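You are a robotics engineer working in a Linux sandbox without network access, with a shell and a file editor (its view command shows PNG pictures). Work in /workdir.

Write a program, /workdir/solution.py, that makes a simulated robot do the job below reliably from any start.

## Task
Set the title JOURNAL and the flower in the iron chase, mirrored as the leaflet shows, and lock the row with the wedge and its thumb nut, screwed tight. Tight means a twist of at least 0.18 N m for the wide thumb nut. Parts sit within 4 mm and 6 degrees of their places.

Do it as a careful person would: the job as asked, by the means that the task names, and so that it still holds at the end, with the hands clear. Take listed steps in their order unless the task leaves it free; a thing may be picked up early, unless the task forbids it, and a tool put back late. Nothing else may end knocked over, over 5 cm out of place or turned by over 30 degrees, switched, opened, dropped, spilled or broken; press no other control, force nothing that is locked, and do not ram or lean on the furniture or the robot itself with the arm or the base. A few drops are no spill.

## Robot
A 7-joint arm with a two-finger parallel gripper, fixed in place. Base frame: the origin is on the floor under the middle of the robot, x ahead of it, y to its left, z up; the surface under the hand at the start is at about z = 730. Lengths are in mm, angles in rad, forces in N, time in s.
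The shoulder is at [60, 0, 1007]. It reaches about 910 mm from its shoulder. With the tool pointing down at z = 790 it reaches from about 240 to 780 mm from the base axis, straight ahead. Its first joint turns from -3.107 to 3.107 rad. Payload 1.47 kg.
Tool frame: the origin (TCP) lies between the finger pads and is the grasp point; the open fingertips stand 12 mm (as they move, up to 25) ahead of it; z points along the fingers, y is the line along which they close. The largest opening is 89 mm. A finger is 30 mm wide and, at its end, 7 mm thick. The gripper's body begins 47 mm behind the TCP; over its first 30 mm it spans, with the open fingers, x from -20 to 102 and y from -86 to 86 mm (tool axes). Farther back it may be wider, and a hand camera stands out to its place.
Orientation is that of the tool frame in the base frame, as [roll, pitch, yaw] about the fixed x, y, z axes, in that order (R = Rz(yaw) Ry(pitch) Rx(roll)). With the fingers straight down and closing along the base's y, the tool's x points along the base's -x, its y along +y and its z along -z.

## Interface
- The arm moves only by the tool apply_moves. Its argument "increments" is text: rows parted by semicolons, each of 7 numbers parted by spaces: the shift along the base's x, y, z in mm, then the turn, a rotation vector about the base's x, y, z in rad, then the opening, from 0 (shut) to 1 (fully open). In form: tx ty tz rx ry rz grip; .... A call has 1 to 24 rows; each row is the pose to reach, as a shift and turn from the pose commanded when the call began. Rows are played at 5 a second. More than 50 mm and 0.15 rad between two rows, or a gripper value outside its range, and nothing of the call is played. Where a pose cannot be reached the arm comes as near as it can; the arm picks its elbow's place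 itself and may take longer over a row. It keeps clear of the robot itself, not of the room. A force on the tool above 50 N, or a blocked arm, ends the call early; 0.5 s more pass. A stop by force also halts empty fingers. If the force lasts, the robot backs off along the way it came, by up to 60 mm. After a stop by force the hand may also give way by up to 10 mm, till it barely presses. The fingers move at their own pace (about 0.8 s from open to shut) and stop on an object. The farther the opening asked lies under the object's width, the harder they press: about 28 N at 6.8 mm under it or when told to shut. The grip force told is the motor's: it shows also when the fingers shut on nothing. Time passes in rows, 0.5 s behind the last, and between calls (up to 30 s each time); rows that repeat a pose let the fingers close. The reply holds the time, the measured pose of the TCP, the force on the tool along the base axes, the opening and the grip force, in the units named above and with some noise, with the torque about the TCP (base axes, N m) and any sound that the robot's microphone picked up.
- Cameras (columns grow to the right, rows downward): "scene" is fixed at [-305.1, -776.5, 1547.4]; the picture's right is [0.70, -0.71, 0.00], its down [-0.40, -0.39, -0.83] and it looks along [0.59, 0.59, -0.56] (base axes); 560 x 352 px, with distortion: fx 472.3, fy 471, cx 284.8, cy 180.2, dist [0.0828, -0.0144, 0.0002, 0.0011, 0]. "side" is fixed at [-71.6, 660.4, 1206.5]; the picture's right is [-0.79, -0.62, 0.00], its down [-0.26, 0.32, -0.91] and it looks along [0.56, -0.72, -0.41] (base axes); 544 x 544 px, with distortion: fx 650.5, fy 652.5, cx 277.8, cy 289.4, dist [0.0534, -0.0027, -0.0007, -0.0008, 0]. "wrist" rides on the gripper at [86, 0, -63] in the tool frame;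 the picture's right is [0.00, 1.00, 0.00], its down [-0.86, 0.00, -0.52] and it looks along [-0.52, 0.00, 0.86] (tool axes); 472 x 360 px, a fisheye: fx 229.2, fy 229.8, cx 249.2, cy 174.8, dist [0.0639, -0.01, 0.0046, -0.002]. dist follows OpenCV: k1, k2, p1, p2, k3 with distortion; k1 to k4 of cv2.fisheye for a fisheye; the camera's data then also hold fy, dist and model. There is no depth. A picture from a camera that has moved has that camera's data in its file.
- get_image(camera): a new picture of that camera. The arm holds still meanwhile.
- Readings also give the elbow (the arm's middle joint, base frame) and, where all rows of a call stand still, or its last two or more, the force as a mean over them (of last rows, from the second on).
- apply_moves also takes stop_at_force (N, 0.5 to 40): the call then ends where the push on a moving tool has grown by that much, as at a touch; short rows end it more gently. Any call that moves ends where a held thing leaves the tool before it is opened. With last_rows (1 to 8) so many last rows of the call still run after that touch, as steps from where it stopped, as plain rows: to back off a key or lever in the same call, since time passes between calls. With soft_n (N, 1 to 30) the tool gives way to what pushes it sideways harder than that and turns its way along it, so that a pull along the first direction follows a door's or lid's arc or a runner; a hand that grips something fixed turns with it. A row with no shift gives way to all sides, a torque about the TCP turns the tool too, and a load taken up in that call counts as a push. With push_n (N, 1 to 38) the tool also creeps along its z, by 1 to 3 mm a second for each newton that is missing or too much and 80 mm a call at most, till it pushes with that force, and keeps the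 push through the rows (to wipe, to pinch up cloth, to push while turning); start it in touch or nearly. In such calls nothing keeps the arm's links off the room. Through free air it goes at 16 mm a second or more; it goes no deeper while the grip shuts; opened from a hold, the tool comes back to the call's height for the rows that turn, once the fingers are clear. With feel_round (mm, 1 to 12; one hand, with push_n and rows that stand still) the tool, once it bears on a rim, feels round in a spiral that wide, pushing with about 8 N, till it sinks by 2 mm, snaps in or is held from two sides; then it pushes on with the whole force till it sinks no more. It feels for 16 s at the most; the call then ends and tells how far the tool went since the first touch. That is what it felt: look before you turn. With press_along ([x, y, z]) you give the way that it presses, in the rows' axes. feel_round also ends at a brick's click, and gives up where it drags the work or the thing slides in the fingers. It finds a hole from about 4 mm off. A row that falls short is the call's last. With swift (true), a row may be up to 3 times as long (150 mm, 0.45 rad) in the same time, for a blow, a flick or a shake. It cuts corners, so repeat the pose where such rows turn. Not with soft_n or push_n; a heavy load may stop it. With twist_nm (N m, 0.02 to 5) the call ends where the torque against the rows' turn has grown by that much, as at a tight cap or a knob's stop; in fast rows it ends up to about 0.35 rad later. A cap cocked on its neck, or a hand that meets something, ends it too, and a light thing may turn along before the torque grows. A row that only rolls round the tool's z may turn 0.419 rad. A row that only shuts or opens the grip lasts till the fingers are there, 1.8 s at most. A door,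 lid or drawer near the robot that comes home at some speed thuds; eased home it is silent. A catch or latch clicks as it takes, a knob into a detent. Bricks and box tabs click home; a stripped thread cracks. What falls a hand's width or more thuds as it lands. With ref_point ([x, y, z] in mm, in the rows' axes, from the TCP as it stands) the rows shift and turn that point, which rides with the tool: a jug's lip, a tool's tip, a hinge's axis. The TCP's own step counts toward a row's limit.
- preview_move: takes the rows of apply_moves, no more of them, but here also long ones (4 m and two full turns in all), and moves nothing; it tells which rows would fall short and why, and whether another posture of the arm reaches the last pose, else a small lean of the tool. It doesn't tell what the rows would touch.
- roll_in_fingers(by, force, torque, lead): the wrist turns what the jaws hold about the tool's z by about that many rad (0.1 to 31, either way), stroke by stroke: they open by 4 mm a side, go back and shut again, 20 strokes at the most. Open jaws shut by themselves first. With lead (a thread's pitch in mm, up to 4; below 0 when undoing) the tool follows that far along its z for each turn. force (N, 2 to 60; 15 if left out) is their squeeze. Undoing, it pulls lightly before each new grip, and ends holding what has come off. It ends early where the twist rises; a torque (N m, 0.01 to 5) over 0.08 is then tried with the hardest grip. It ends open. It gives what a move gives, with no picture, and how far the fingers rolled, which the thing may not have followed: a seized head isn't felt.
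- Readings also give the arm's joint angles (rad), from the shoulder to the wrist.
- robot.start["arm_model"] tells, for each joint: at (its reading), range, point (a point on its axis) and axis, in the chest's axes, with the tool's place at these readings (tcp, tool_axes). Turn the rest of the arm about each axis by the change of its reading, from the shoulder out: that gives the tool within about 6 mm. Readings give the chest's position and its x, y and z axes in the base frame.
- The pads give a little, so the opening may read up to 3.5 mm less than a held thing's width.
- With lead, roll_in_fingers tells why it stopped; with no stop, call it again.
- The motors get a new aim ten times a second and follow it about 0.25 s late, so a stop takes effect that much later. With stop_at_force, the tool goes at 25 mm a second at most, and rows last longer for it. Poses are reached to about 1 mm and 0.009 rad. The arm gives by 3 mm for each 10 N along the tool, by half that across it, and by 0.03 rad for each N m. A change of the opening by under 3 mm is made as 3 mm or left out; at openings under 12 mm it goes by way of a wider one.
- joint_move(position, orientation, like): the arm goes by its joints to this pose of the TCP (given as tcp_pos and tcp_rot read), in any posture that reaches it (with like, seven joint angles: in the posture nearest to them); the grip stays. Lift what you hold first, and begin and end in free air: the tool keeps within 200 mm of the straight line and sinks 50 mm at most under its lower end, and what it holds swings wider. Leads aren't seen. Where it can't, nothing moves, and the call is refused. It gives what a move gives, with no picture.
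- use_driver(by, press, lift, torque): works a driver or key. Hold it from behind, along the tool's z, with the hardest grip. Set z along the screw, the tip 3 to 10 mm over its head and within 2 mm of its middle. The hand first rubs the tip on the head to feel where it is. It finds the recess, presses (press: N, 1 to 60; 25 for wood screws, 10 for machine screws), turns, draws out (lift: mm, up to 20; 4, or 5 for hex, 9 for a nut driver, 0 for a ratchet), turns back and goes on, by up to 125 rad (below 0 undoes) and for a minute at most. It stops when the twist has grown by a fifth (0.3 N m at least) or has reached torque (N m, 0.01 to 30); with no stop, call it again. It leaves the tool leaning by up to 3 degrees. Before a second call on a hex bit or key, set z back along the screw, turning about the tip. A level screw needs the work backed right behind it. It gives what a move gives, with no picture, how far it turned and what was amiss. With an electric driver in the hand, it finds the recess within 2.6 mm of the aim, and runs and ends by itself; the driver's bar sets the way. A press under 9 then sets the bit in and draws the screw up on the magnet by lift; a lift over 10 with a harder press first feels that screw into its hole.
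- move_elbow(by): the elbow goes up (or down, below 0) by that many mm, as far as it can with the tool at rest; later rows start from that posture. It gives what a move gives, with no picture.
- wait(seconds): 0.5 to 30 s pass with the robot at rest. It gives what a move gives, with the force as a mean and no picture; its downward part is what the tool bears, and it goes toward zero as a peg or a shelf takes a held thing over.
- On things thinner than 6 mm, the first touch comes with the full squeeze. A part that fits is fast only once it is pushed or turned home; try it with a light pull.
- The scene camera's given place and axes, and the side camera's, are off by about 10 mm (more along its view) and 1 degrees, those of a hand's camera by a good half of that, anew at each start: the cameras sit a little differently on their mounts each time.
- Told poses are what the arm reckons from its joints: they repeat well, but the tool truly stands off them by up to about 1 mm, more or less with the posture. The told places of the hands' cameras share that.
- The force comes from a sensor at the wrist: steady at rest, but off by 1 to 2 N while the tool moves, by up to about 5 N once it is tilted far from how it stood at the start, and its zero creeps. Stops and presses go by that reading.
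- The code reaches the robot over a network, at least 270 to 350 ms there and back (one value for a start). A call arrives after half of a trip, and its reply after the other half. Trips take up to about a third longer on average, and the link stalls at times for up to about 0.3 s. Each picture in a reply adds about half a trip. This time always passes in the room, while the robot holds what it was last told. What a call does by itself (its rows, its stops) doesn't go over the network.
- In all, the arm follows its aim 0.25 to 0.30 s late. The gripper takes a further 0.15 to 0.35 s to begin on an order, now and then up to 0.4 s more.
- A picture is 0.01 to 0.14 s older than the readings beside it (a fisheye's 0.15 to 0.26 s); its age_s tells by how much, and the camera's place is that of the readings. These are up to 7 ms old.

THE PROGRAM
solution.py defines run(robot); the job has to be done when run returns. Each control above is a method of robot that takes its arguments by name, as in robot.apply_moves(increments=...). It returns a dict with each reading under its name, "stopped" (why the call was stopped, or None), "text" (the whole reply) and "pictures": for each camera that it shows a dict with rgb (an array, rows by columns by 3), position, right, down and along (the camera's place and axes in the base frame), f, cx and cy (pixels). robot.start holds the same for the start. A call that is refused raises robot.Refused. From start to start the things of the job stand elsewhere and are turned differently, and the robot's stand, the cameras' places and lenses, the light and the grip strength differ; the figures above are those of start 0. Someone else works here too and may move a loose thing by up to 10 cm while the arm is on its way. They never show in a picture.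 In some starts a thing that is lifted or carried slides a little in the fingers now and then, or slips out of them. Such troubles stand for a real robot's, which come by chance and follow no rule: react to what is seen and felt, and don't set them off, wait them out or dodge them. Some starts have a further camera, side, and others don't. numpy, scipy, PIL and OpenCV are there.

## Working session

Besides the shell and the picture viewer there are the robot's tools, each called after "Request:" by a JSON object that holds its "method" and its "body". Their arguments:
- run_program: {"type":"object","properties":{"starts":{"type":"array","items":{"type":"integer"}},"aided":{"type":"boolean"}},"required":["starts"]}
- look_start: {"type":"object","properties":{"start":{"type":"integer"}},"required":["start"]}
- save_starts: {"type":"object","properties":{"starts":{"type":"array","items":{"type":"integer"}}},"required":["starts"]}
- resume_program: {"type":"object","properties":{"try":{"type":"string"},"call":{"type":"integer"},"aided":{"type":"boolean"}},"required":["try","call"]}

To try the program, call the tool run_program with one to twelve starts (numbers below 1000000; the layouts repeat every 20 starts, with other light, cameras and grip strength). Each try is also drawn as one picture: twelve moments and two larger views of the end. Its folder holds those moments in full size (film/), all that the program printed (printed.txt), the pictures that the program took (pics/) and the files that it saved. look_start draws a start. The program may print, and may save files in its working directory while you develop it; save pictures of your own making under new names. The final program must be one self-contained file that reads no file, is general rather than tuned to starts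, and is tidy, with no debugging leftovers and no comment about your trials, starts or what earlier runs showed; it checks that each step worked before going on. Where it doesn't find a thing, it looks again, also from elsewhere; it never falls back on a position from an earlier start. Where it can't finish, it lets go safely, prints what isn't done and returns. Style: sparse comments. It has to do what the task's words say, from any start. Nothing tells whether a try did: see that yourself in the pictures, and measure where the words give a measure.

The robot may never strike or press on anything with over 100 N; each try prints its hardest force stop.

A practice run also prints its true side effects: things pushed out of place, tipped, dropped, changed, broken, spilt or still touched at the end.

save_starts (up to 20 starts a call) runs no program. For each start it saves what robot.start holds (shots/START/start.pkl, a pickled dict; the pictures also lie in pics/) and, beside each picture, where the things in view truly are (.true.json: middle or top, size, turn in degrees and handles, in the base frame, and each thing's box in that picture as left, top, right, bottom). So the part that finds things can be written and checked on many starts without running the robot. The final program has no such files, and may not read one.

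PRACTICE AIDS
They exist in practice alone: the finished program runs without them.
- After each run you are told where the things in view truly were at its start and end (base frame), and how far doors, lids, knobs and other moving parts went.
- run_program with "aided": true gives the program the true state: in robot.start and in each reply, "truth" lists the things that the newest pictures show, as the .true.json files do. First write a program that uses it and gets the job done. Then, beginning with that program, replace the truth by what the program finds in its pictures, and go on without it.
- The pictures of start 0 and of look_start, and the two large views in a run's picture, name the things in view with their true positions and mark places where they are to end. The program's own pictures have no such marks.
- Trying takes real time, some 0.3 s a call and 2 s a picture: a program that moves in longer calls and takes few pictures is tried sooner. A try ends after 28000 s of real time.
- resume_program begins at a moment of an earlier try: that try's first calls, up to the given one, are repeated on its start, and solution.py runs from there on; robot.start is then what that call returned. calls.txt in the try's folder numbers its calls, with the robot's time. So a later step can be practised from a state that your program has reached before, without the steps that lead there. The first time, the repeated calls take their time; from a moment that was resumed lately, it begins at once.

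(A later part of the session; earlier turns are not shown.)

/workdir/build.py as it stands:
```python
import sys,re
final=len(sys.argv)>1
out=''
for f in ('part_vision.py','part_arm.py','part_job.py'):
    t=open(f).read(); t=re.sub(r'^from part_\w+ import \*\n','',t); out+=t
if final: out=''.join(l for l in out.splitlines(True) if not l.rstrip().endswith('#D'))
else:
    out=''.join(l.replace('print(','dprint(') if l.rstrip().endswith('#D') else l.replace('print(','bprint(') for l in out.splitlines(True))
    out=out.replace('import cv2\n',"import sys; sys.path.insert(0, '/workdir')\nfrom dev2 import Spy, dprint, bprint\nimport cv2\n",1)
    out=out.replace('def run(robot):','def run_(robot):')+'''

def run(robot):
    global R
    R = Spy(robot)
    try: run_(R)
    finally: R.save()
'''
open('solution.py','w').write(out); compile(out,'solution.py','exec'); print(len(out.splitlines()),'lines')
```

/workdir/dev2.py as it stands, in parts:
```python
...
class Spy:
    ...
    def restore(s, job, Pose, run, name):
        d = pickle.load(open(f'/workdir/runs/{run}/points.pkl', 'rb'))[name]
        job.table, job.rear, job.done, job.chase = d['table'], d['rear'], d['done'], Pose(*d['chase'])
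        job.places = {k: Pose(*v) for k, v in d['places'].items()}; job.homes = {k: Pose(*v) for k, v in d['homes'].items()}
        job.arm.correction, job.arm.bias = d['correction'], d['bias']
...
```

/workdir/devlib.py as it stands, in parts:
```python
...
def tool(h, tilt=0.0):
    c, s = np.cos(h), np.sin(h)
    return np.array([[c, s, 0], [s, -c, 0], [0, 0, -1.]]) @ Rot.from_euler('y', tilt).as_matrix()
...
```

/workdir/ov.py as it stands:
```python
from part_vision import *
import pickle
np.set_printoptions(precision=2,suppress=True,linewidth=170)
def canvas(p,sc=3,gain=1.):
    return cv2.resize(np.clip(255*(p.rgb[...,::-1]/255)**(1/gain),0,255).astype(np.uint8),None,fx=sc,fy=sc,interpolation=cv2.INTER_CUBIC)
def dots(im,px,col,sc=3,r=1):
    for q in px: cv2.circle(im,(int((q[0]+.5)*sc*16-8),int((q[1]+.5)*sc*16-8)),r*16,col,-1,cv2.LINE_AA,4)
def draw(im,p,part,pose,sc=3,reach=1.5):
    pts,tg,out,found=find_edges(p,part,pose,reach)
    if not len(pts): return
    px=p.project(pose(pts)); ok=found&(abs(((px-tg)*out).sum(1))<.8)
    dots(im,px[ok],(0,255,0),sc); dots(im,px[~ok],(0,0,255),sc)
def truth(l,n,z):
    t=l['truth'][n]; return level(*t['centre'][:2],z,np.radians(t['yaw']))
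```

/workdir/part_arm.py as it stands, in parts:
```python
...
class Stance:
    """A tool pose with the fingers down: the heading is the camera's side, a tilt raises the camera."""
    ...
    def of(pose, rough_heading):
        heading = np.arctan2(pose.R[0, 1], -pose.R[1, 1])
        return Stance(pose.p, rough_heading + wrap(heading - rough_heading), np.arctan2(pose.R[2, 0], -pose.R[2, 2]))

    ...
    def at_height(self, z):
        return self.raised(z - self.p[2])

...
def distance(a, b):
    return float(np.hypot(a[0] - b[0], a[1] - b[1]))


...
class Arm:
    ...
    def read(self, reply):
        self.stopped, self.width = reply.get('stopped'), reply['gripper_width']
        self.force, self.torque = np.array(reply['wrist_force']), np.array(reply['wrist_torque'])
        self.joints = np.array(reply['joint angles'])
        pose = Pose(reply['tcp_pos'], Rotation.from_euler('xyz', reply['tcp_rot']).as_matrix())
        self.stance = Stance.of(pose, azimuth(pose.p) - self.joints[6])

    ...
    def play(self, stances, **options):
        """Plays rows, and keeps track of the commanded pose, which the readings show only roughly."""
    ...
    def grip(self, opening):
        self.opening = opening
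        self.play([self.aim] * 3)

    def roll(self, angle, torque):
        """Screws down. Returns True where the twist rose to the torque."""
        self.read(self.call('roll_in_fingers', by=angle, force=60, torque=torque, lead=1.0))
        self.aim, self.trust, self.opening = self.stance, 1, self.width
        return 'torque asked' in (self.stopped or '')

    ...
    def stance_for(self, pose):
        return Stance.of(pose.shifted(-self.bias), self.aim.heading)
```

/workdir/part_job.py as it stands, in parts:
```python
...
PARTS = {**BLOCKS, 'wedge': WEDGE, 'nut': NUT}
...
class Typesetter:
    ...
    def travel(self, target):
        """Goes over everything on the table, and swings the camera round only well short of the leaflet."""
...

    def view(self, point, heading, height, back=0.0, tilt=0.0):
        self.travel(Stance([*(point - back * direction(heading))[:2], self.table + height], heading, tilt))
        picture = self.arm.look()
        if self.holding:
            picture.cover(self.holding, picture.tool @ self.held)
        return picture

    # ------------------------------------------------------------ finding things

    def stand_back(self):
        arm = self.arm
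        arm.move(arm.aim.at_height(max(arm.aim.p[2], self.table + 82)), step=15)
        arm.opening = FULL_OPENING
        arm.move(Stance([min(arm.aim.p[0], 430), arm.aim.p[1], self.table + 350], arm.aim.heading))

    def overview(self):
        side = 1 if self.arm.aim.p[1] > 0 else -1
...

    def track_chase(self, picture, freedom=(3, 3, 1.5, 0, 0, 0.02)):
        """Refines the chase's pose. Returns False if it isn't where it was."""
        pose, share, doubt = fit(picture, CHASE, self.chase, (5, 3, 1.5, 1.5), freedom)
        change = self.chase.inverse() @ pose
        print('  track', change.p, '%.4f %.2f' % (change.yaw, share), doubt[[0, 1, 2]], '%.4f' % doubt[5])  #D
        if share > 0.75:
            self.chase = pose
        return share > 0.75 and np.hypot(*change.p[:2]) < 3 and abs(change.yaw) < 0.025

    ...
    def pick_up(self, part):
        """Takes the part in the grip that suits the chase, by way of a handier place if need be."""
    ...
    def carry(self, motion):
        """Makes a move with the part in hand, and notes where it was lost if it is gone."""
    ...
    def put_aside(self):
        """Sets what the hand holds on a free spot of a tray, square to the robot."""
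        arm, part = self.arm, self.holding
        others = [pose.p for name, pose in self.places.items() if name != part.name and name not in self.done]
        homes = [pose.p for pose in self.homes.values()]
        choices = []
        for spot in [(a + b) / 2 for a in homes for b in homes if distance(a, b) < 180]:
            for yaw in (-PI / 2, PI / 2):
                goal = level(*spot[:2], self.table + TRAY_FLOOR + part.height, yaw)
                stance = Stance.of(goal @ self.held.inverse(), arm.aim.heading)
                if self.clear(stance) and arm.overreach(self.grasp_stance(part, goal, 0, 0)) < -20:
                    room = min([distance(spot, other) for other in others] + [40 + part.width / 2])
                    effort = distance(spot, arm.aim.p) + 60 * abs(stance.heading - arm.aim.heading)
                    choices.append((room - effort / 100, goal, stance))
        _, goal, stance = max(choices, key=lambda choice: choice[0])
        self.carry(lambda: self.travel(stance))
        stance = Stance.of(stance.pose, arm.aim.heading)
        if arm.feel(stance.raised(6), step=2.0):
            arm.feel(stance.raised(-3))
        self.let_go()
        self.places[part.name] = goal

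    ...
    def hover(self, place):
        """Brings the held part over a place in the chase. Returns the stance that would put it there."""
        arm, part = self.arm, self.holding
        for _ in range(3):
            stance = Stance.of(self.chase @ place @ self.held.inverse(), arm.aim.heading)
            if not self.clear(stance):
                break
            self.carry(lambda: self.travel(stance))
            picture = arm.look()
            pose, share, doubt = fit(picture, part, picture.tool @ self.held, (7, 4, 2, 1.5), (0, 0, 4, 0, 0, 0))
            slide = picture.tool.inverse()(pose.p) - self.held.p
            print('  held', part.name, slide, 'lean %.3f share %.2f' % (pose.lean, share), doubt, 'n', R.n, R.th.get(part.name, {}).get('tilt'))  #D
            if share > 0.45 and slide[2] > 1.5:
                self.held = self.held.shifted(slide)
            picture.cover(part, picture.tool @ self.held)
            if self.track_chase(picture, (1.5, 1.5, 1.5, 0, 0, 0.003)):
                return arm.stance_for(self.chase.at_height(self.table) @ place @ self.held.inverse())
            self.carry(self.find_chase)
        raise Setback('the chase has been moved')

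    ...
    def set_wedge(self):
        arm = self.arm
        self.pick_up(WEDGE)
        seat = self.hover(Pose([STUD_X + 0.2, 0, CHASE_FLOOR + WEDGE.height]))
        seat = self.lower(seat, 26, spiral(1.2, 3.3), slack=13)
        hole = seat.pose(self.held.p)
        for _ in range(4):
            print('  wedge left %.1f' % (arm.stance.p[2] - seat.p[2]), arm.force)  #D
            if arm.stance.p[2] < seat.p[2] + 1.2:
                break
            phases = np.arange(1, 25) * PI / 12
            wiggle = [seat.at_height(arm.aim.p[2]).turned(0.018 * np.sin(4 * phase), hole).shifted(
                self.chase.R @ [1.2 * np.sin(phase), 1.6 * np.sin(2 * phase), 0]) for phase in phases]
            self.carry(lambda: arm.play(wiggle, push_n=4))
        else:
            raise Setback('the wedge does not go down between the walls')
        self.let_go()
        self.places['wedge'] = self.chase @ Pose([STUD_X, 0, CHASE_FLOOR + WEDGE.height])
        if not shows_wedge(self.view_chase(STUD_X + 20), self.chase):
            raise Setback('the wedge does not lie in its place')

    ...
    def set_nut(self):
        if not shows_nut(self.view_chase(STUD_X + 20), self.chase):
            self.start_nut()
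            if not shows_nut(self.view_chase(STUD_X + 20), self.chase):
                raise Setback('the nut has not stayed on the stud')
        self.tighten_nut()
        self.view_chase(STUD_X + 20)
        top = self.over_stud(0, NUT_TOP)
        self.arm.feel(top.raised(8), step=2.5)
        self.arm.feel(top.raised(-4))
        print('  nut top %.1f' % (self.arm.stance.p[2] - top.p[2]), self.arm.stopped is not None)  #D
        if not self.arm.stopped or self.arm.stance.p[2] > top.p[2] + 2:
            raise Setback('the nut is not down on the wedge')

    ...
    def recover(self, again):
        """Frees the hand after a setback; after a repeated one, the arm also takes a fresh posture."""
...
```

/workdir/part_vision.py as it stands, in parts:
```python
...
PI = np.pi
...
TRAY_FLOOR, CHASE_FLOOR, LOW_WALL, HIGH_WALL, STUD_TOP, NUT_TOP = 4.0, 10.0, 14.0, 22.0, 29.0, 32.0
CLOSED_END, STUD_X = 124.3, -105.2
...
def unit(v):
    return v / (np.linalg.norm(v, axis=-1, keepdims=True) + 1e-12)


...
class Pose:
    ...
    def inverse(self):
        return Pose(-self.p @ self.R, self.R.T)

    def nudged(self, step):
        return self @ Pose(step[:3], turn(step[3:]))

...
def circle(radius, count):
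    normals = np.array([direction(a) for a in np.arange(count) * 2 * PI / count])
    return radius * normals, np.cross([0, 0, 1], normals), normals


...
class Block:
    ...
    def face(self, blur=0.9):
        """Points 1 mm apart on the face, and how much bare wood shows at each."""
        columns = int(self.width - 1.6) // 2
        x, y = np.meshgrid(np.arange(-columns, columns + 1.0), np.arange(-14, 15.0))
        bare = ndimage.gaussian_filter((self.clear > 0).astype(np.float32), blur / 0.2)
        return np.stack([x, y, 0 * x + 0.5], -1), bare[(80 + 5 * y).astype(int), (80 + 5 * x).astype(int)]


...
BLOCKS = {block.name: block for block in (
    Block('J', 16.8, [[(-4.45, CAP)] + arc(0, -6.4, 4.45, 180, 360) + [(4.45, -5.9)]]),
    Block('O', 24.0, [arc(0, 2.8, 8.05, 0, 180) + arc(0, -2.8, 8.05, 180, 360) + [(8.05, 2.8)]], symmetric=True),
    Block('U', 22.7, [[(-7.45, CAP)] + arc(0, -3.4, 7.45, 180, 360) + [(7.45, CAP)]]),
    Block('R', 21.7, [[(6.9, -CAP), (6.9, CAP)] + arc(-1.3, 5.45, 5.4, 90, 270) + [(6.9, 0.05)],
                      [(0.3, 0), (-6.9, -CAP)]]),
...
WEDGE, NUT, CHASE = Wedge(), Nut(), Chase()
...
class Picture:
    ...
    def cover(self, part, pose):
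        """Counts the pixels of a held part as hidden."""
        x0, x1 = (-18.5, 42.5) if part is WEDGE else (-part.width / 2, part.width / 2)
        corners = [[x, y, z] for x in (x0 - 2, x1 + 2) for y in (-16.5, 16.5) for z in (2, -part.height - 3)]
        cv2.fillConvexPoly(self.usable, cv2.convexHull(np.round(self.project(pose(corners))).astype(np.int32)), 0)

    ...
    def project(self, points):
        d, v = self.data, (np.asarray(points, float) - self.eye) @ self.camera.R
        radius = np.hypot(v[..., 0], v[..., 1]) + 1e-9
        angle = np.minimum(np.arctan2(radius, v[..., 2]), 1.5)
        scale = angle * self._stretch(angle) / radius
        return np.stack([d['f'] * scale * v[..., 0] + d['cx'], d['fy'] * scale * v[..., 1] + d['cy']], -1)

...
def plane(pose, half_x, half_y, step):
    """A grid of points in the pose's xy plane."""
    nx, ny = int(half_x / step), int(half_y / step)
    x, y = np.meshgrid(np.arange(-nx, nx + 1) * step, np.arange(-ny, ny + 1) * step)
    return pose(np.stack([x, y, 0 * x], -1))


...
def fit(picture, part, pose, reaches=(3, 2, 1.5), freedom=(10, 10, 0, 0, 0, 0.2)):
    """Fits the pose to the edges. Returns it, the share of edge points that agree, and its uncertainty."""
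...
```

View /workdir/v/a.png

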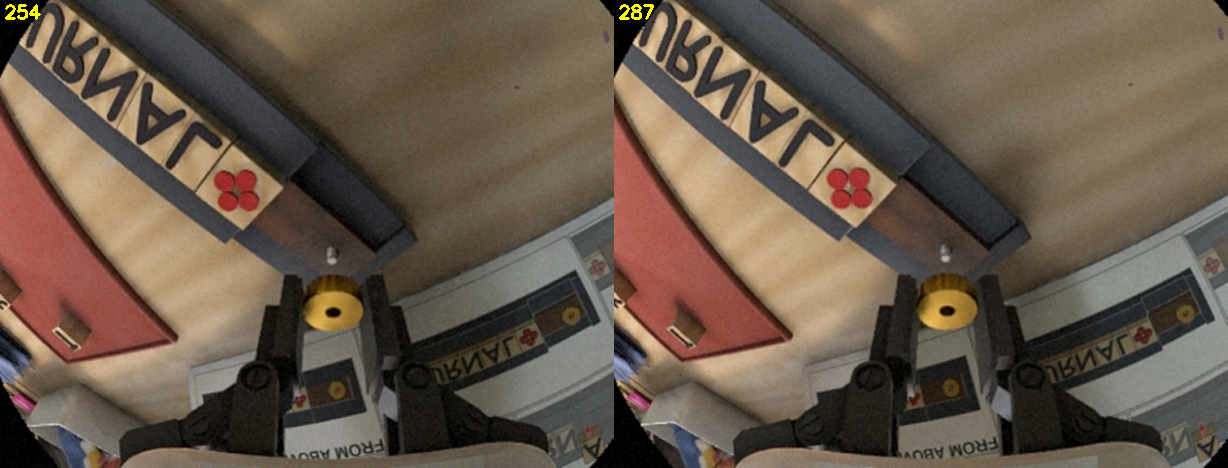

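```bash
cd /workdir && cat mk_test.py && cat > t11.py <<'E'
from ov import *
run='023_start2'; L=pickle.load(open(f'runs/{run}/log.pkl','rb')); P=pickle.load(open(f'runs/{run}/points.pkl','rb'))['nut']
for l in L:
    if l['n'] in (254,260,266,287):
        p=Picture(l['pic'],l['gap'],P['correction']); ch=Pose(*P['chase'])
        p.cover(NUT,p.tool@Pose([0,0,17.7],np.diag([1.,-1,-1])))
        for reaches in ((5,3,1.5,1.5),(3,2,1.5),(2,1.5,1.5)):
            pose,share,d=fit(p,CHASE,ch,reaches,(1.5,1.5,1.5,0,0,.003)); print(l['n'],reaches,(ch.inverse()@pose).p,round(share,2))
E
python3 t11.py; grep -n 'STEP' runs/023_start9/trace.txt runs/023_start2/trace.txt runs/023_start18/trace.txt| tr '\n' ' '
```

```text
import sys,re,subprocess
subprocess.run(['python3','build.py'])
s=open('solution.py').read()
s=s[:s.rindex('def run(robot):')]+open(sys.argv[1]).read()
open('solution.py','w').write(s); compile(s,'s','exec')
254 (5, 3, 1.5, 1.5) [ 0.86 -0.87  1.59] 0.52
254 (3, 2, 1.5) [ 0.1   0.87 -0.59] 0.75
254 (2, 1.5, 1.5) [ 0.12  0.85 -0.55] 0.74
260 (5, 3, 1.5, 1.5) [ 0.92 -1.37  1.98] 0.6
260 (3, 2, 1.5) [-0.3   0.78 -0.7 ] 0.76
260 (2, 1.5, 1.5) [-0.25  0.72 -0.62] 0.77
266 (5, 3, 1.5, 1.5) [-0.12  1.13 -0.61] 0.72
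266 (3, 2, 1.5) [-0.12  1.13 -0.61] 0.72
266 (2, 1.5, 1.5) [-0.1   1.11 -0.59] 0.73
287 (5, 3, 1.5, 1.5) [ 0.48  0.59 -0.53] 0.98
287 (3, 2, 1.5) [ 0.48  0.59 -0.52] 0.97
287 (2, 1.5, 1.5) [ 0.48  0.59 -0.53] 0.98
runs/023_start9/trace.txt:1:== STEP survey n 0 runs/023_start9/trace.txt:9:== STEP J n 38 runs/023_start9/trace.txt:18:== STEP O n 62 runs/023_start9/trace.txt:27:== STEP U n 87 runs/023_start2/trace.txt:1:== STEP survey n 0 runs/023_start2/trace.txt:9:== STEP J n 38 runs/023_start2/trace.txt:18:== STEP O n 60 runs/023_start2/trace.txt:27:== STEP U n 82 runs/023_start2/trace.txt:39:== STEP R n 111 runs/023_start2/trace.txt:48:== STEP N n 133 runs/023_start2/trace.txt:57:== STEP A n 156 runs/023_start2/trace.txt:66:== STEP L n 178 runs/023_start2/trace.txt:75:== STEP flower n 201 runs/023_start2/trace.txt:84:== STEP wedge n 223 runs/023_start2/trace.txt:92:== STEP nut n 241 runs/023_start2/trace.txt:120:== STEP last look n 362 runs/023_start18/trace.txt:1:== STEP survey n 0 runs/023_start18/trace.txt:9:== STEP J n 37 runs/023_start18/trace.txt:18:== STEP O n 62 runs/023_start18/trace.txt:27:== STEP U n 86 runs/023_start18/trace.txt:39:== STEP R n 117 runs/023_start18/trace.txt:48:== STEP N n 141 runs/023_start18/trace.txt:57:== STEP A n 165 runs/023_start18/trace.txt:66:== STEP L n 189 runs/023_start18/trace.txt:78:== STEP flower n 220 runs/023_start18/trace.txt:87:== STEP wedge n 244 runs/023_start18/trace.txt:95:== STEP nut n 264 runs/023_start18/trace.txt:109:== STEP last look n 353 
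```

```bash
cd /workdir && cat >> t11.py <<'E'
ims=[]
for l in L:
    if l['n'] in (254,287):
        p=Picture(l['pic'],l['gap'],P['correction']); ch=Pose(*P['chase'])
        p.cover(NUT,p.tool@Pose([0,0,17.7],np.diag([1.,-1,-1])))
        pose,share,d=fit(p,CHASE,ch,(3,2,1.5),(1.5,1.5,1.5,0,0,.003))
        im=canvas(p,2,1.5); draw(im,p,CHASE,pose,2); ims.append(im[:480,:700])
cv2.imwrite('v/a.png',np.hstack(ims))
E
python3 t11.py >/dev/null
```

```text
(no output)
```

View /workdir/v/a.png

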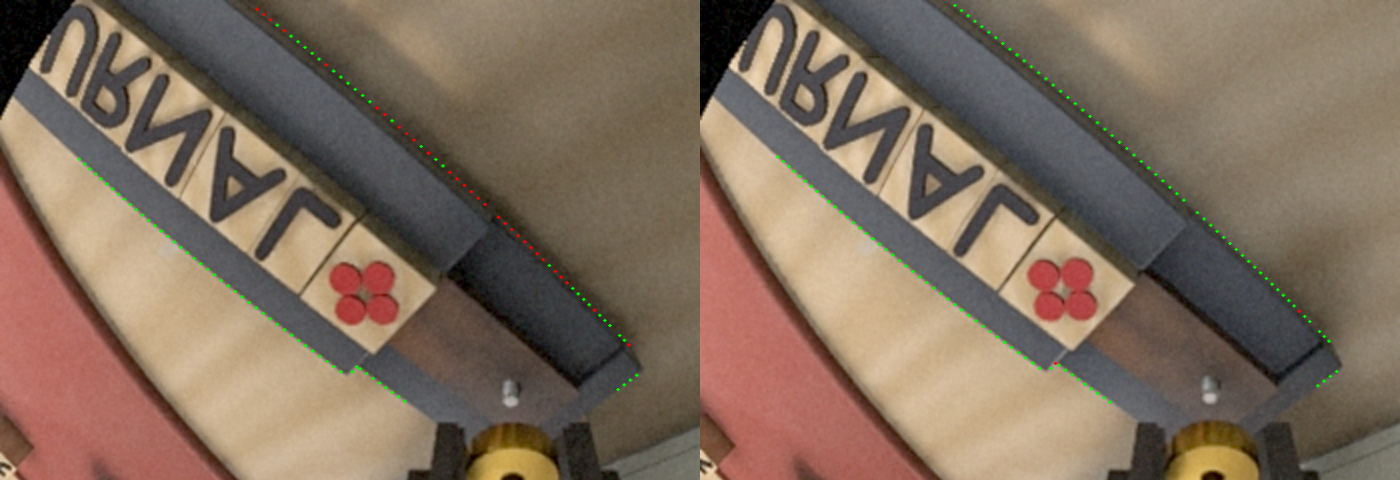

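```bash
cd /workdir && python3 - <<'E'
t=open('part_job.py').read()
def rep(a,b):
    global t
    assert t.count(a)==1,(t.count(a),a); t=t.replace(a,b)
rep('''    def track_chase(self, picture, freedom=(3, 3, 1.5, 0, 0, 0.02)):''','''    def track_chase(self, picture, reach=5, freedom=(3, 3, 1.5, 0, 0, 0.02)):''')
rep('''self.chase, (5, 3, 1.5, 1.5), freedom)''','''self.chase, (reach, 3, 1.5, 1.5), freedom)''')
rep('''        arm, part = self.arm, self.holding
        for _ in range(3):
            stance = Stance.of(self.chase @ place''','''        arm, part, unmoved = self.arm, self.holding, False
        for _ in range(3):
            stance = Stance.of(self.chase @ place''')
rep('''            if self.track_chase(picture, (1.5, 1.5, 1.5, 0, 0, 0.003)):
                return arm.stance_for(self.chase.at_height(self.table) @ place @ self.held.inverse())
            self.carry(self.find_chase)
''','''            if unmoved or self.track_chase(picture, 3, (1.5, 1.5, 1.5, 0, 0, 0.003)):
                return arm.stance_for(self.chase.at_height(self.table) @ place @ self.held.inverse())
            before = self.chase
            self.carry(self.find_chase)
            unmoved = distance(before.p, self.chase.p) < 2
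''')
rep("Pose([STUD_X + 0.2, 0, CHASE_FLOOR + WEDGE.height])","Pose([STUD_X + 0.5, 0, CHASE_FLOOR + WEDGE.height])")
rep('''        for _ in range(4):
            print('  wedge left''','''        for sway in (1.4, 2.2, 3.0, 3.6, 3.6):
            print('  wedge left''')
rep("self.chase.R @ [1.2 * np.sin(phase), 1.6 * np.sin(2 * phase), 0])","sway * self.chase.R @ [np.sin(phase), np.sin(2 * phase), 0])")
rep("arm.play(wiggle, push_n=4)","arm.play(wiggle, push_n=3.5)")
rep("top.p[2] + 2:","top.p[2] + 3:")
rep('''    # ------------------------------------------------------------ finding things
''','''    def views_around(self, point):
        far = min(65, max(0, self.rear - 45 - point[0]))
        return [self.view(point + [dx, 0, 0], heading, 85, 20) for heading, dx in
                ((PI / 2, far), (PI / 2, -65), (-PI / 2, -65), (-PI / 2, far))]

    # ------------------------------------------------------------ finding things
''')
open('part_job.py','w').write(t)
E
cat > drop_t.py <<'E'
def run(robot):
    global R
    R = Spy(robot); job = Typesetter(R); R.restore(job, Pose, 'RUN', 'STEP'); arm = job.arm
    import pickle
    rng = np.random.default_rng(SEED); out = []
    C = job.chase; H = job.homes
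    red = np.mean([H[k].p for k in 'UNJ'] + [H['nut'].p], 0); green = np.mean([H[k].p for k in 'ORL'] + [H['flower'].p], 0)
    try:
        for name, spot, tilt in TRIALS:
            try:
                job.pick_up(PARTS[name])
                st = Stance([*spot[:2], job.table + 82], np.sign(rng.normal()) * PI / 2 + rng.uniform(-.3, .3) , tilt)
                if not tilt: st = Stance(st.p, arm.aim.heading + rng.uniform(-.2, .2))
                job.travel(st); at = (arm.stance.pose @ job.held).p
                arm.grip(arm.width + 20); job.holding = None; arm.opening = 60
                job.places.pop(name)
                pics = job.views_around(at)
                out.append(dict(name=name, at=at, pics=[(p.data, p.gap) for p in pics], truth=dict(R.th), corr=arm.correction, table=job.table, chase=(C.p, C.R), places={k: (v.p, v.R) for k, v in job.places.items()}, done=job.done))
                t = R.th[name]; print(name, at.round(), t['centre'], t['yaw'], t['tilt'])
            except Setback as e: print(name, e); job.recover(False)
    finally: pickle.dump(out, open('drops.pkl', 'wb'))
E
sed -e "s/'RUN'/'023_start2'/; s/'STEP'/'R'/; s/SEED/1/; s/TRIALS/[('R',C([40,10,0]),0),('N',C([-10,38,0]),0),('A',C([-60,-40,0]),0),('L',C([90,-14,0]),0),('flower',C([30,100,0]),.8),('E',red+[0,100,0],0),('K',green+[-20,0,0],.8),('wedge',C([-70,30,0]),0),('nut',C([-20,-16,0]),0),('T',C([80,-85,0]),.8)]/" drop_t.py > d1.py && python3 mk_test.py d1.py
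```

```text
1238 lines
```

Request:
{"method": "resume_program", "body": {"try": "023_start2", "call": 111, "aided": true}}

```text
start 2: the program ran to its end; ended at 687 s after 210 calls; force stops 0; side effects: none; picture: runs/024_start2/film.png
truly, at the start (base frame, mm): iron type chase middle [460.0, -16.0, 744.0], turned -167.0 degrees; letter j block middle [510.0, -309.0, 746.0], turned -96.0 degrees; letter o block middle [509.0, 302.0, 746.0], turned -80.0 degrees; letter u block middle [390.0, -173.0, 746.0], turned -97.0 degrees; letter r block middle [480.0, 414.0, 746.0], turned -78.0 degrees; letter n block middle [529.0, -195.0, 746.0], turned -95.0 degrees; letter a block middle [459.0, -184.0, 746.0], turned -96.0 degrees; letter l block middle [412.0, 397.0, 746.0], turned -80.0 degrees; flower ornament block middle [441.0, 284.0, 746.0], turned -74.0 degrees; dark wooden wedge middle [354.0, 340.0, 740.0], turned -76.0 degrees; wide thumb nut middle [375.0, -270.0, 739.0], turned -99.0 degrees; letter k block middle [441.0, -298.0, 746.0], turned -96.0 degrees; letter t block middle [519.0, -252.0, 746.0], turned -95.0 degrees; red type tray middle [450.0, -241.0, 734.0], turned -99.0 degrees; folded blue t-shirt middle [415.0, -535.0, 761.0], turned -89.0 degrees; folded blue t-shirt middle [425.0, -530.0, 740.0], turned -91.0 degrees
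truly, at the end (base frame, mm): iron type chase middle [460.0, -16.0, 744.0], turned -167.0 degrees; letter j block middle [348.0, -43.0, 752.0], turned -167.0 degrees; letter o block middle [368.0, -38.0, 752.0], turned -167.0 degrees; letter u block middle [390.0, -33.0, 752.0], turned -167.0 degrees; letter r block middle [423.0, -24.0, 755.0], turned -80.0 degrees; letter n block middle [468.0, -83.0, 743.0], turned 60.0 degrees; letter a block middle [529.0, 56.0, 742.0], turned -63.0 degrees; letter l block middle [364.0, -5.0, 762.0], turned 104.0 degrees; flower ornament block middle [456.0, -161.0, 746.0], turned -87.0 degrees; dark wooden wedge middle [554.0, -48.0, 745.0], turned -75.0 degrees; wide thumb nut middle [478.0, -9.0, 753.0], turned -167.0 degrees; letter t block middle [363.0, 40.0, 739.0], turned -87.0 degrees; letter e block middle [446.0, -111.0, 740.0], turned 101.0 degrees; letter k block middle [429.0, 292.0, 747.0], turned 79.0 degrees; typesetting leaflet middle [730.0, 16.0, 863.0], turned -94.0 degrees; green type tray middle [426.0, 341.0, 734.0], turned -76.0 degrees
R [423. -36. 794.] [423.0, -24.0, 755.0] -80.0 52
N [478. -52. 794.] [468.0, -83.0, 743.0] -118.0 90
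A [509.  35. 794.] [529.0, 56.0, 742.0] -63.0 0
L [368. -24. 794.] [364.0, -5.0, 762.0] 104.0 90
flower [ 456. -134.  800.] [456.0, -161.0, 746.0] -87.0 0
E [ 451. -137.  794.] [446.0, -111.0, 740.0] 101.0 90
K [438. 336. 799.] [429.0, 292.0, 747.0] -101.0 90
wedge [533. -18. 792.] [554.0, -48.0, 745.0] -75.0 19
nut [476.   3. 793.] [478.0, -9.0, 753.0] -167.0 90
T [363.  35. 799.] [363.0, 40.0, 739.0] -87.0 90
```

```bash
cd /workdir && cat > dsheet.py <<'E'
from ov import *
import sys
def load(run):
    D=pickle.load(open(f'runs/{run}/drops.pkl','rb'))
    for d in D: d['P']=[Picture(a,g,d['corr']) for a,g in d['pics']]; d['t']=d['truth'][d['name']]
    return D
def crop(p,c,im=None,sc=2,h=50):
    im=canvas(p,sc,1.2) if im is None else im
    x,y=(p.project(c)*sc).astype(int); im=cv2.copyMakeBorder(im,200,200,200,200,0)
    return im[y+200-h*sc:y+200+h*sc,x+200-h*sc:x+200+h*sc].copy()
if __name__=='__main__':
    D=load(sys.argv[1]); cols=[np.vstack([crop(p,d['t']['centre'],sc=2,h=38) for p in d['P']]) for d in D]
    cv2.imwrite('v/a.png',np.hstack(cols))
E
python3 dsheet.py 024_start2; sed -e "s/'RUN'/'023_start18'/; s/'STEP'/'U'/; s/SEED/2/; s/TRIALS/[('U',C([60,6,0]),0),('R',C([100,8,0]),0),('N',C([10,42,0]),0),('A',C([-20,-22,0]),0),('L',C([-100,5,0]),0),('flower',C([70,-45,0]),0),('E',green+[0,-95,0],0),('K',H['T'].p+[-14,5,0],0),('wedge',C([-60,-36,0]),0),('nut',C([-40,40,0]),0),('T',red+[-30,170,0],.8)]/" drop_t.py > d1.py && python3 mk_test.py d1.py
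```

```text
1238 lines
```

View /workdir/v/a.png

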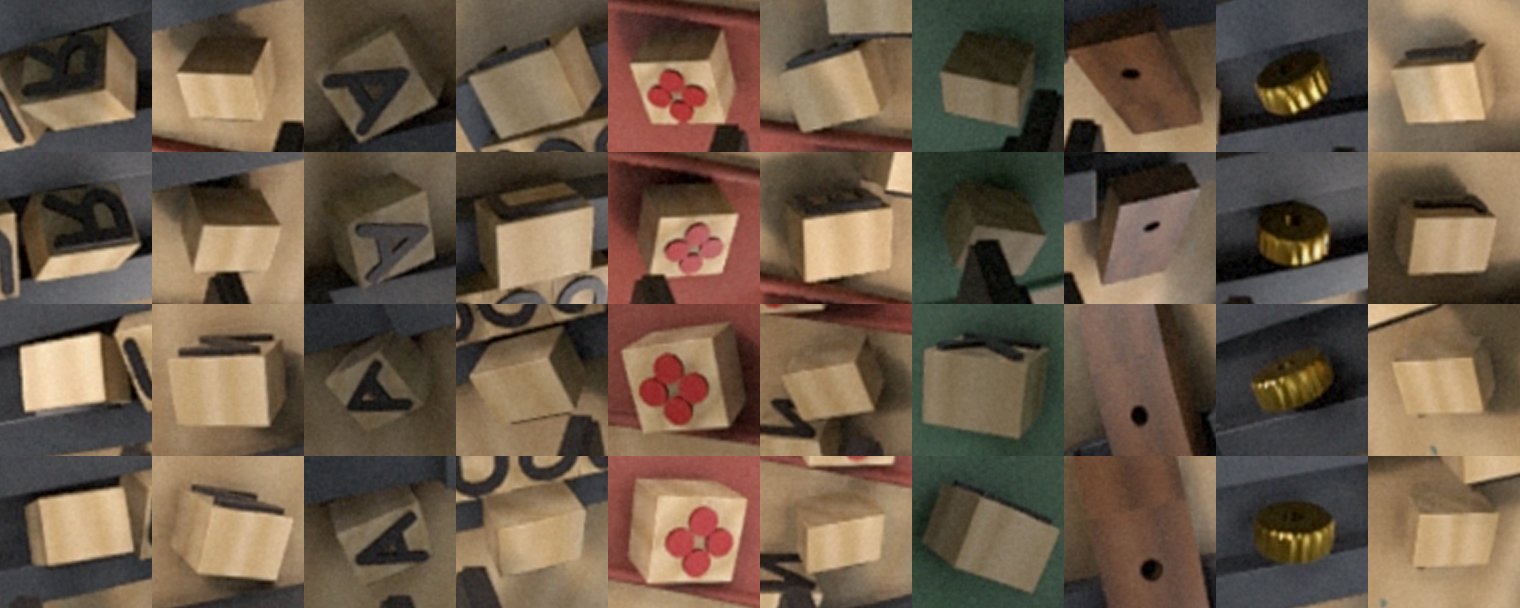

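Request:
{"method": "resume_program", "body": {"try": "023_start18", "call": 86, "aided": true}}

```text
start 18: the program ran to its end; ended at 627 s after 204 calls; force stops 0; side effects: ty k is still touched; picture: runs/025_start18/film.png
truly, at the start (base frame, mm): iron type chase middle [409.0, -14.0, 744.0], turned 123.0 degrees; letter j block middle [470.0, -356.0, 746.0], turned -85.0 degrees; letter o block middle [496.0, 225.0, 746.0], turned -84.0 degrees; letter u block middle [326.0, -245.0, 746.0], turned -86.0 degrees; letter r block middle [475.0, 339.0, 746.0], turned -82.0 degrees; letter n block middle [466.0, -240.0, 746.0], turned -84.0 degrees; letter a block middle [396.0, -243.0, 746.0], turned -85.0 degrees; letter l block middle [406.0, 327.0, 746.0], turned -84.0 degrees; flower ornament block middle [427.0, 213.0, 746.0], turned -78.0 degrees; dark wooden wedge middle [345.0, 274.0, 740.0], turned -80.0 degrees; wide thumb nut middle [329.0, -344.0, 739.0], turned -88.0 degrees; green type tray middle [417.0, 270.0, 734.0], turned -80.0 degrees; letter e block middle [485.0, 282.0, 746.0], turned -82.0 degrees
truly, at the end (base frame, mm): iron type chase middle [409.0, -14.0, 744.0], turned 123.0 degrees; letter j block middle [346.0, 82.0, 752.0], turned 123.0 degrees; letter o block middle [357.0, 65.0, 752.0], turned 123.0 degrees; letter u block middle [369.0, 36.0, 760.0], turned -83.0 degrees; letter r block middle [347.0, 67.0, 775.0], turned -78.0 degrees; letter n block middle [346.0, -83.0, 743.0], turned -11.0 degrees; letter a block middle [445.0, -68.0, 752.0], turned -154.0 degrees; letter l block middle [451.0, -94.0, 758.0], turned -60.0 degrees; flower ornament block middle [430.0, 70.0,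 745.0], turned -68.0 degrees; dark wooden wedge middle [497.0, -29.0, 745.0], turned -59.0 degrees; wide thumb nut middle [374.0, -81.0, 735.0], turned -10.0 degrees; letter t block middle [469.0, -303.0, 746.0], turned -81.0 degrees; letter k block middle [431.0, -302.0, 747.0], turned -10.0 degrees; red type tray middle [398.0, -301.0, 734.0], turned -88.0 degrees; typesetting leaflet middle [665.0, -97.0, 863.0], turned -82.0 degrees; folded blue t-shirt middle [375.0, -580.0, 740.0], turned -91.0 degrees
U [371.  33. 794.] [369.0, 36.0, 760.0] -83.0 34
R [347.  66. 795.] [347.0, 67.0, 775.0] -78.0 0
N [369. -29. 795.] [361.0, -72.0, 743.0] 36.0 90
A [438. -18. 794.] [438.0, -18.0, 764.0] -92.0 0
L [ 460. -100.  795.] [451.0, -94.0, 758.0] -60.0 70
flower [409.  70. 794.] [430.0, 70.0, 745.0] -68.0 90
E [452. 181. 794.] [417.0, 269.0, 746.0] -3.0 0
K [ 454. -292.  794.] [432.0, -302.0, 747.0] 93.0 90
wedge [470. -32. 793.] [497.0, -29.0, 745.0] -59.0 90
nut [398. -68. 795.] [374.0, -81.0, 735.0] -10.0 180
T the fingers met something beside the T
```

```bash
cd /workdir && cat > part_fallen.py <<'E'
from part_vision import *


# ---------------------------------------------------------------- parts that have fallen over

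CUBE_TURNS = Rotation.create_group('O')


class Solid:
    """A part's body as a prism about its middle."""

    def __init__(self, part):
        self.half = np.array([part.width, part.depth, part.height]) / 2
        ring = circle(1, 12)[0] if part is NUT else np.array([[1, 1, 0], [-1, 1, 0], [-1, -1, 0], [1, -1, 0]])
        count, up = len(ring), np.array([0, 0, 1])
        self.corners = np.vstack([ring + up, ring - up]) * self.half
        sides, edges = ring + np.roll(ring, -1, 0), []
        for i, side in enumerate(sides):
            j = (i + 1) % count
            edges += [(i, j, up, side), (i + count, j + count, -up, side), (i, i + count, sides[i - 1], side)]
        self.first, self.second, *self.normals = map(np.array, zip(*edges))

    def agreement(self, picture, field, places, turns):
        """For many poses at once: how well the edges in sight follow the picture's, and how long they are."""
        pixels = picture.project(places[:, None] + np.einsum('nij,cj->nci', turns, self.corners)) @ [1, 1j]
        eyes = np.einsum('nij,ni->nj', turns, picture.eye - places)
        facing = np.any([eyes @ normals.T > (normals * self.corners[self.first]).sum(1) for normals in self.normals], 0)
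        start, span = pixels[:, self.first], pixels[:, self.second] - pixels[:, self.first]
        total = 0
        for share in (0.13, 0.38, 0.62, 0.87):
            spots = start + share * span + (0.5 + 0.5j)
            total = total + field[np.clip(spots.imag, 0, len(field) - 1).astype(int),
                                  np.clip(spots.real, 0, field.shape[1] - 1).astype(int)]
        length = abs(span) + 1e-6
        return -(facing * (total * span.conj() ** 2).real / length).sum(1) / 4 / (facing * length).sum(1)


def edge_field(picture):
    """The edges' strength, up to 1, with twice the angle of their normals, as complex numbers."""
    dy, dx = np.gradient(cv2.GaussianBlur(picture.channels['colour'], (0, 0), 0.5), axis=(0, 1))
    slope = dx + 1j * dy
    return (slope ** 2).mean(2) / ((abs(slope) ** 2).mean(2) + 0.022 ** 2) * picture.usable


def find_solid(pictures, part, middle, half, vacant):
    """Searches for the part's body in any attitude, where vacant allows. Returns the score and the body's pose."""
    solid, random = Solid(part), np.random.default_rng(0)
    fields = [edge_field(picture) for picture in pictures]
    places = middle + random.uniform([-half, -half, 4], [half, half, 50], (300000, 3))
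    places = places[vacant(places)]
    tints = np.array([picture.read(picture.rgb, places[:len(places) // 100 * 100].reshape(100, -1, 3)) for picture in pictures])
    count = len(places)
    lean = random.uniform(0, PI / 2, count) * (random.random(count) < 0.5)
    turns = Rotation.from_euler('xz', np.stack([lean, random.uniform(0, 2 * PI, count)], 1)) * CUBE_TURNS[random.integers(0, 24, count)]
    for blur, keep, rounds in ((3.5, 3000, 0), (3.0, 800, 10), (1.8, 200, 16), (1.0, 40, 30), (0.5, 1, 50)):
        blurred = [ndimage.gaussian_filter(field, blur).astype(np.complex64) for field in fields]

        def rate(places, turns):
            matrices = turns.as_matrix()
            return np.mean([solid.agreement(picture, field, places, matrices) for picture, field in zip(pictures, blurred)], 0)
        scores = rate(places, turns)
        for _ in range(rounds):
            step = random.normal(0, blur, (len(places), 6)) * random.uniform(0.2, 1, (len(places), 1))
            new_places, new_turns = places + 0.7 * step[:, :3], turns * Rotation.from_rotvec(0.05 * step[:, 3:])
            new_scores = rate(new_places, new_turns)
            better = (new_scores > scores) & vacant(new_places)
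            places[better], scores[better] = new_places[better], new_scores[better]
            turns = Rotation.from_quat(np.where(better[:, None], new_turns.as_quat(), turns.as_quat()))
        best = np.argsort(-scores)[:keep]
        places, turns = places[best], turns[best]
    return scores.max(), Pose(places[0], turns[0].as_matrix())
E
cat > t12.py <<'E'
from dsheet import *
from part_fallen import *
import time
from multiprocessing import Pool
PARTS={**BLOCKS,'wedge':WEDGE,'nut':NUT}
D=sum((load(r) for r in sys.argv[1:]),[])
def one(k):
    d=D[k]; t0=time.time(); part=PARTS[d['name']]
    others=np.array([t['centre'] for n,t in d['truth'].items() if n in PARTS and n!=d['name']])
    vac=lambda P:(np.linalg.norm(P[:,None]-others,axis=2)>17).all(1)
    s,pose=find_solid(d['P'],part,np.array([*d['at'][:2],d['table']]),55,vac)
    return s,pose,time.time()-t0
if __name__=='__main__':
    import os; print(os.cpu_count())
    with Pool(min(4,os.cpu_count())) as pool: res=pool.map(one,range(len(D)))
    pickle.dump(res,open('/tmp/res.pkl','wb'))
    for d,(s,pose,dt) in zip(D,res): print(d['name'],'%.2f'%s,(pose.p-d['t']['centre']).round(1),'lean %.0f'%np.degrees(pose.lean),d['t']['tilt'],'off %.0f'%np.hypot(*(d['at']-d['t']['centre'])[:2]),'%.0fs'%dt)
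E
time python3 t12.py 024_start2 025_start18
```

```text
2
R 0.86 [ 0.3 -1.7 -1.4] lean 37 52 off 12 5s
N 0.73 [-0.4 -0.6 -0.4] lean 89 90 off 33 5s
A 0.64 [-0.3 -0.8 -2.4] lean 1 0 off 29 6s
L 0.71 [ 1.  -1.9 -0.7] lean 90 90 off 20 5s
flower 0.76 [-0.2 -1.3 -1.4] lean 0 0 off 27 5s
E 0.66 [ 1.2 -1.2 -1. ] lean 4 90 off 26 5s
K 0.67 [0.6 0.5 0.2] lean 90 90 off 45 5s
wedge 0.73 [ 0.5 -1.2 -0.8] lean 20 19 off 36 5s
nut 0.62 [ 0.  -1.3 -0.2] lean 89 90 off 13 12s
T 0.69 [-0.3 -2.8 -0.4] lean 87 90 off 5 5s
U 0.82 [ 1.  -0.3 -0.2] lean 33 34 off 3 5s
R 0.80 [ 0.9 -0.  -0.1] lean 2 0 off 1 5s
N 0.70 [ 1.   1.2 -0.6] lean 89 90 off 44 5s
A 0.80 [ 0.3  0.7 -0.8] lean 0 0 off 0 6s
L 0.74 [ 1.4  0.7 -0.1] lean 70 70 off 11 5s
flower 0.77 [-0.4  0.4  0.7] lean 89 90 off 21 5s
E 0.26 [  -2.3 -103.4   18.2] lean 76 0 off 94 6s
K 0.81 [0.6 0.6 1.2] lean 89 90 off 24 4s
wedge 0.83 [1.  1.1 1.4] lean 89 90 off 27 4s
nut 0.66 [ 0.9 -0.   0.2] lean 6 180 off 27 11s
real	1m6.548s
user	1m33.290s
sys	0m16.863s
```

```bash
cd /workdir && python3 - <<'E'
t=open('part_fallen.py').read()
t=t.replace("""    tints = np.array([picture.read(picture.rgb, places[:len(places) // 100 * 100].reshape(100, -1, 3)) for picture in pictures])
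""","")
t+='''

def face_of(pictures, part, body):
    """The part's pose from its body's. A block's face is where the glyph shows, or else where nothing can be seen."""
    half, choices = Solid(part).half, []
    for cube in CUBE_TURNS.as_matrix():
        sizes = abs(cube.T) @ half
        if abs(sizes - half).max() > 2.3:
            continue
        pose = body @ Pose(R=cube) @ Pose([0, 0, sizes[2]])
        views = [picture for picture in pictures if unit(picture.eye - pose.p) @ pose.R[:, 2] > 0.25]
        if part in (WEDGE, NUT):
            evidence = pose.R[2, 2]
        elif views:
            points = plane(pose.nudged([0, 0, 0.5, 0, 0, 0]), part.width / 2 + 3, 18, 1.0)
            matches = [cv2.matchTemplate(picture.read(picture.channels['wood'], points), part.face(1.1)[1],
                                         cv2.TM_CCOEFF_NORMED).max() for picture in views]
            evidence = (max(matches) + np.mean(matches)) / 2
        else:
            evidence = 0.5 - 0.02 * pose.R[2, 2]
        choices.append((evidence, pose))
    print([(round(float(e), 2), round(float(p.R[2, 2]), 1)) for e, p in sorted(choices, key=lambda choice: -choice[0])[:6]])  #D
    return max(choices, key=lambda choice: choice[0])[1]
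'''
open('part_fallen.py','w').write(t)
E
cat > t13.py <<'E'
from t12 import *
res=pickle.load(open('/tmp/res.pkl','rb')); cols=[]
for d,(s,body,dt) in zip(D,res):
    part=PARTS[d['name']]
    if s<.5: continue
    print(d['name'],d['t']['tilt'],end=' '); pose=face_of(d['P'],part,body)
    ims=[]
    for p in sorted(d['P'],key=lambda p:-unit(p.eye-pose.p)@pose.R[:,2])[:2]:
        im=canvas(p,2,1.5); S=Solid(part); px=p.project(body(S.corners)); dots(im,px,(0,255,0),2,2)
        if d['name'] in BLOCKS: dots(im,p.project(pose(part.outline[0][::3])),(255,255,0),2,1)
        ims.append(crop(p,body.p,im,2,38))
    cols.append(np.vstack(ims))
while len(cols)%10: cols.append(cols[0]*0)
cv2.imwrite('v/a.png',np.vstack([np.hstack(cols[i:i+10]) for i in range(0,len(cols),10)]))
E
python3 t13.py 024_start2 025_start18
```

```text
R 52 [(0.84, 0.6), (0.52, -0.8), (0.52, -0.8), (0.51, -0.6), (0.51, -0.6), (0.47, 0.6)]
N 90 [(0.52, -1.0), (0.52, -1.0), (0.5, 0.0), (0.5, 0.0), (0.37, 1.0), (0.37, 1.0)]
A 0 [(0.95, 1.0), (0.52, -1.0), (0.52, -1.0), (0.52, -1.0), (0.52, -1.0), (0.47, 1.0)]
L 90 [(0.77, 0.0), (0.69, -0.0), (0.53, 1.0), (0.52, -1.0), (0.52, -1.0), (0.43, 0.0)]
flower 0 [(0.93, 1.0), (0.93, 1.0), (0.86, 1.0), (0.86, 1.0), (0.52, -1.0), (0.52, -1.0)]
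E 90 [(0.56, 0.1), (0.52, -1.0), (0.52, -1.0), (0.47, -0.1), (0.45, 0.1), (0.17, 1.0)]
K 90 [(0.5, -0.0), (0.5, -0.0), (0.5, -0.0), (0.5, -0.0), (0.36, 0.0), (0.23, 0.0)]
wedge 19 [(0.94, 0.9), (0.94, 0.9), (-0.94, -0.9), (-0.94, -0.9)]
nut 90 [(0.01, 0.0), (0.01, 0.0), (0.01, 0.0), (0.01, 0.0), (-0.01, -0.0), (-0.01, -0.0)]
T 90 [(0.72, -0.1), (0.57, -0.1), (0.52, -1.0), (0.52, -1.0), (0.4, 0.1), (0.27, 1.0)]
U 34 [(0.86, 0.8), (0.55, 0.8), (0.52, -0.8), (0.52, -0.8), (0.51, -0.3), (0.51, -0.3)]
R 0 [(0.85, 1.0), (0.52, -1.0), (0.52, -1.0), (0.41, 1.0), (0.34, -0.0), (0.23, 0.0)]
N 90 [(0.77, 0.0), (0.77, 0.0), (0.52, -1.0), (0.52, -1.0), (0.39, 1.0), (0.39, 1.0)]
A 0 [(0.93, 1.0), (0.52, -1.0), (0.52, -1.0), (0.52, -1.0), (0.52, -1.0), (0.47, 1.0)]
L 70 [(0.89, 0.3), (0.55, 0.0), (0.42, -0.3), (0.35, -0.0), (0.32, -0.0), (0.17, -0.3)]
flower 90 [(0.78, -0.0), (0.78, -0.0), (0.76, -0.0), (0.76, -0.0), (0.55, 0.0), (0.55, 0.0)]
K 90 [(0.69, 0.0), (0.47, 0.0), (0.46, 0.0), (0.45, 0.0), (0.37, -0.0), (0.27, -0.0)]
wedge 90 [(0.01, 0.0), (0.01, 0.0), (-0.01, -0.0), (-0.01, -0.0)]
nut 180 [(0.99, 1.0), (0.99, 1.0), (0.99, 1.0), (0.99, 1.0), (-0.99, -1.0), (-0.99, -1.0)]
```

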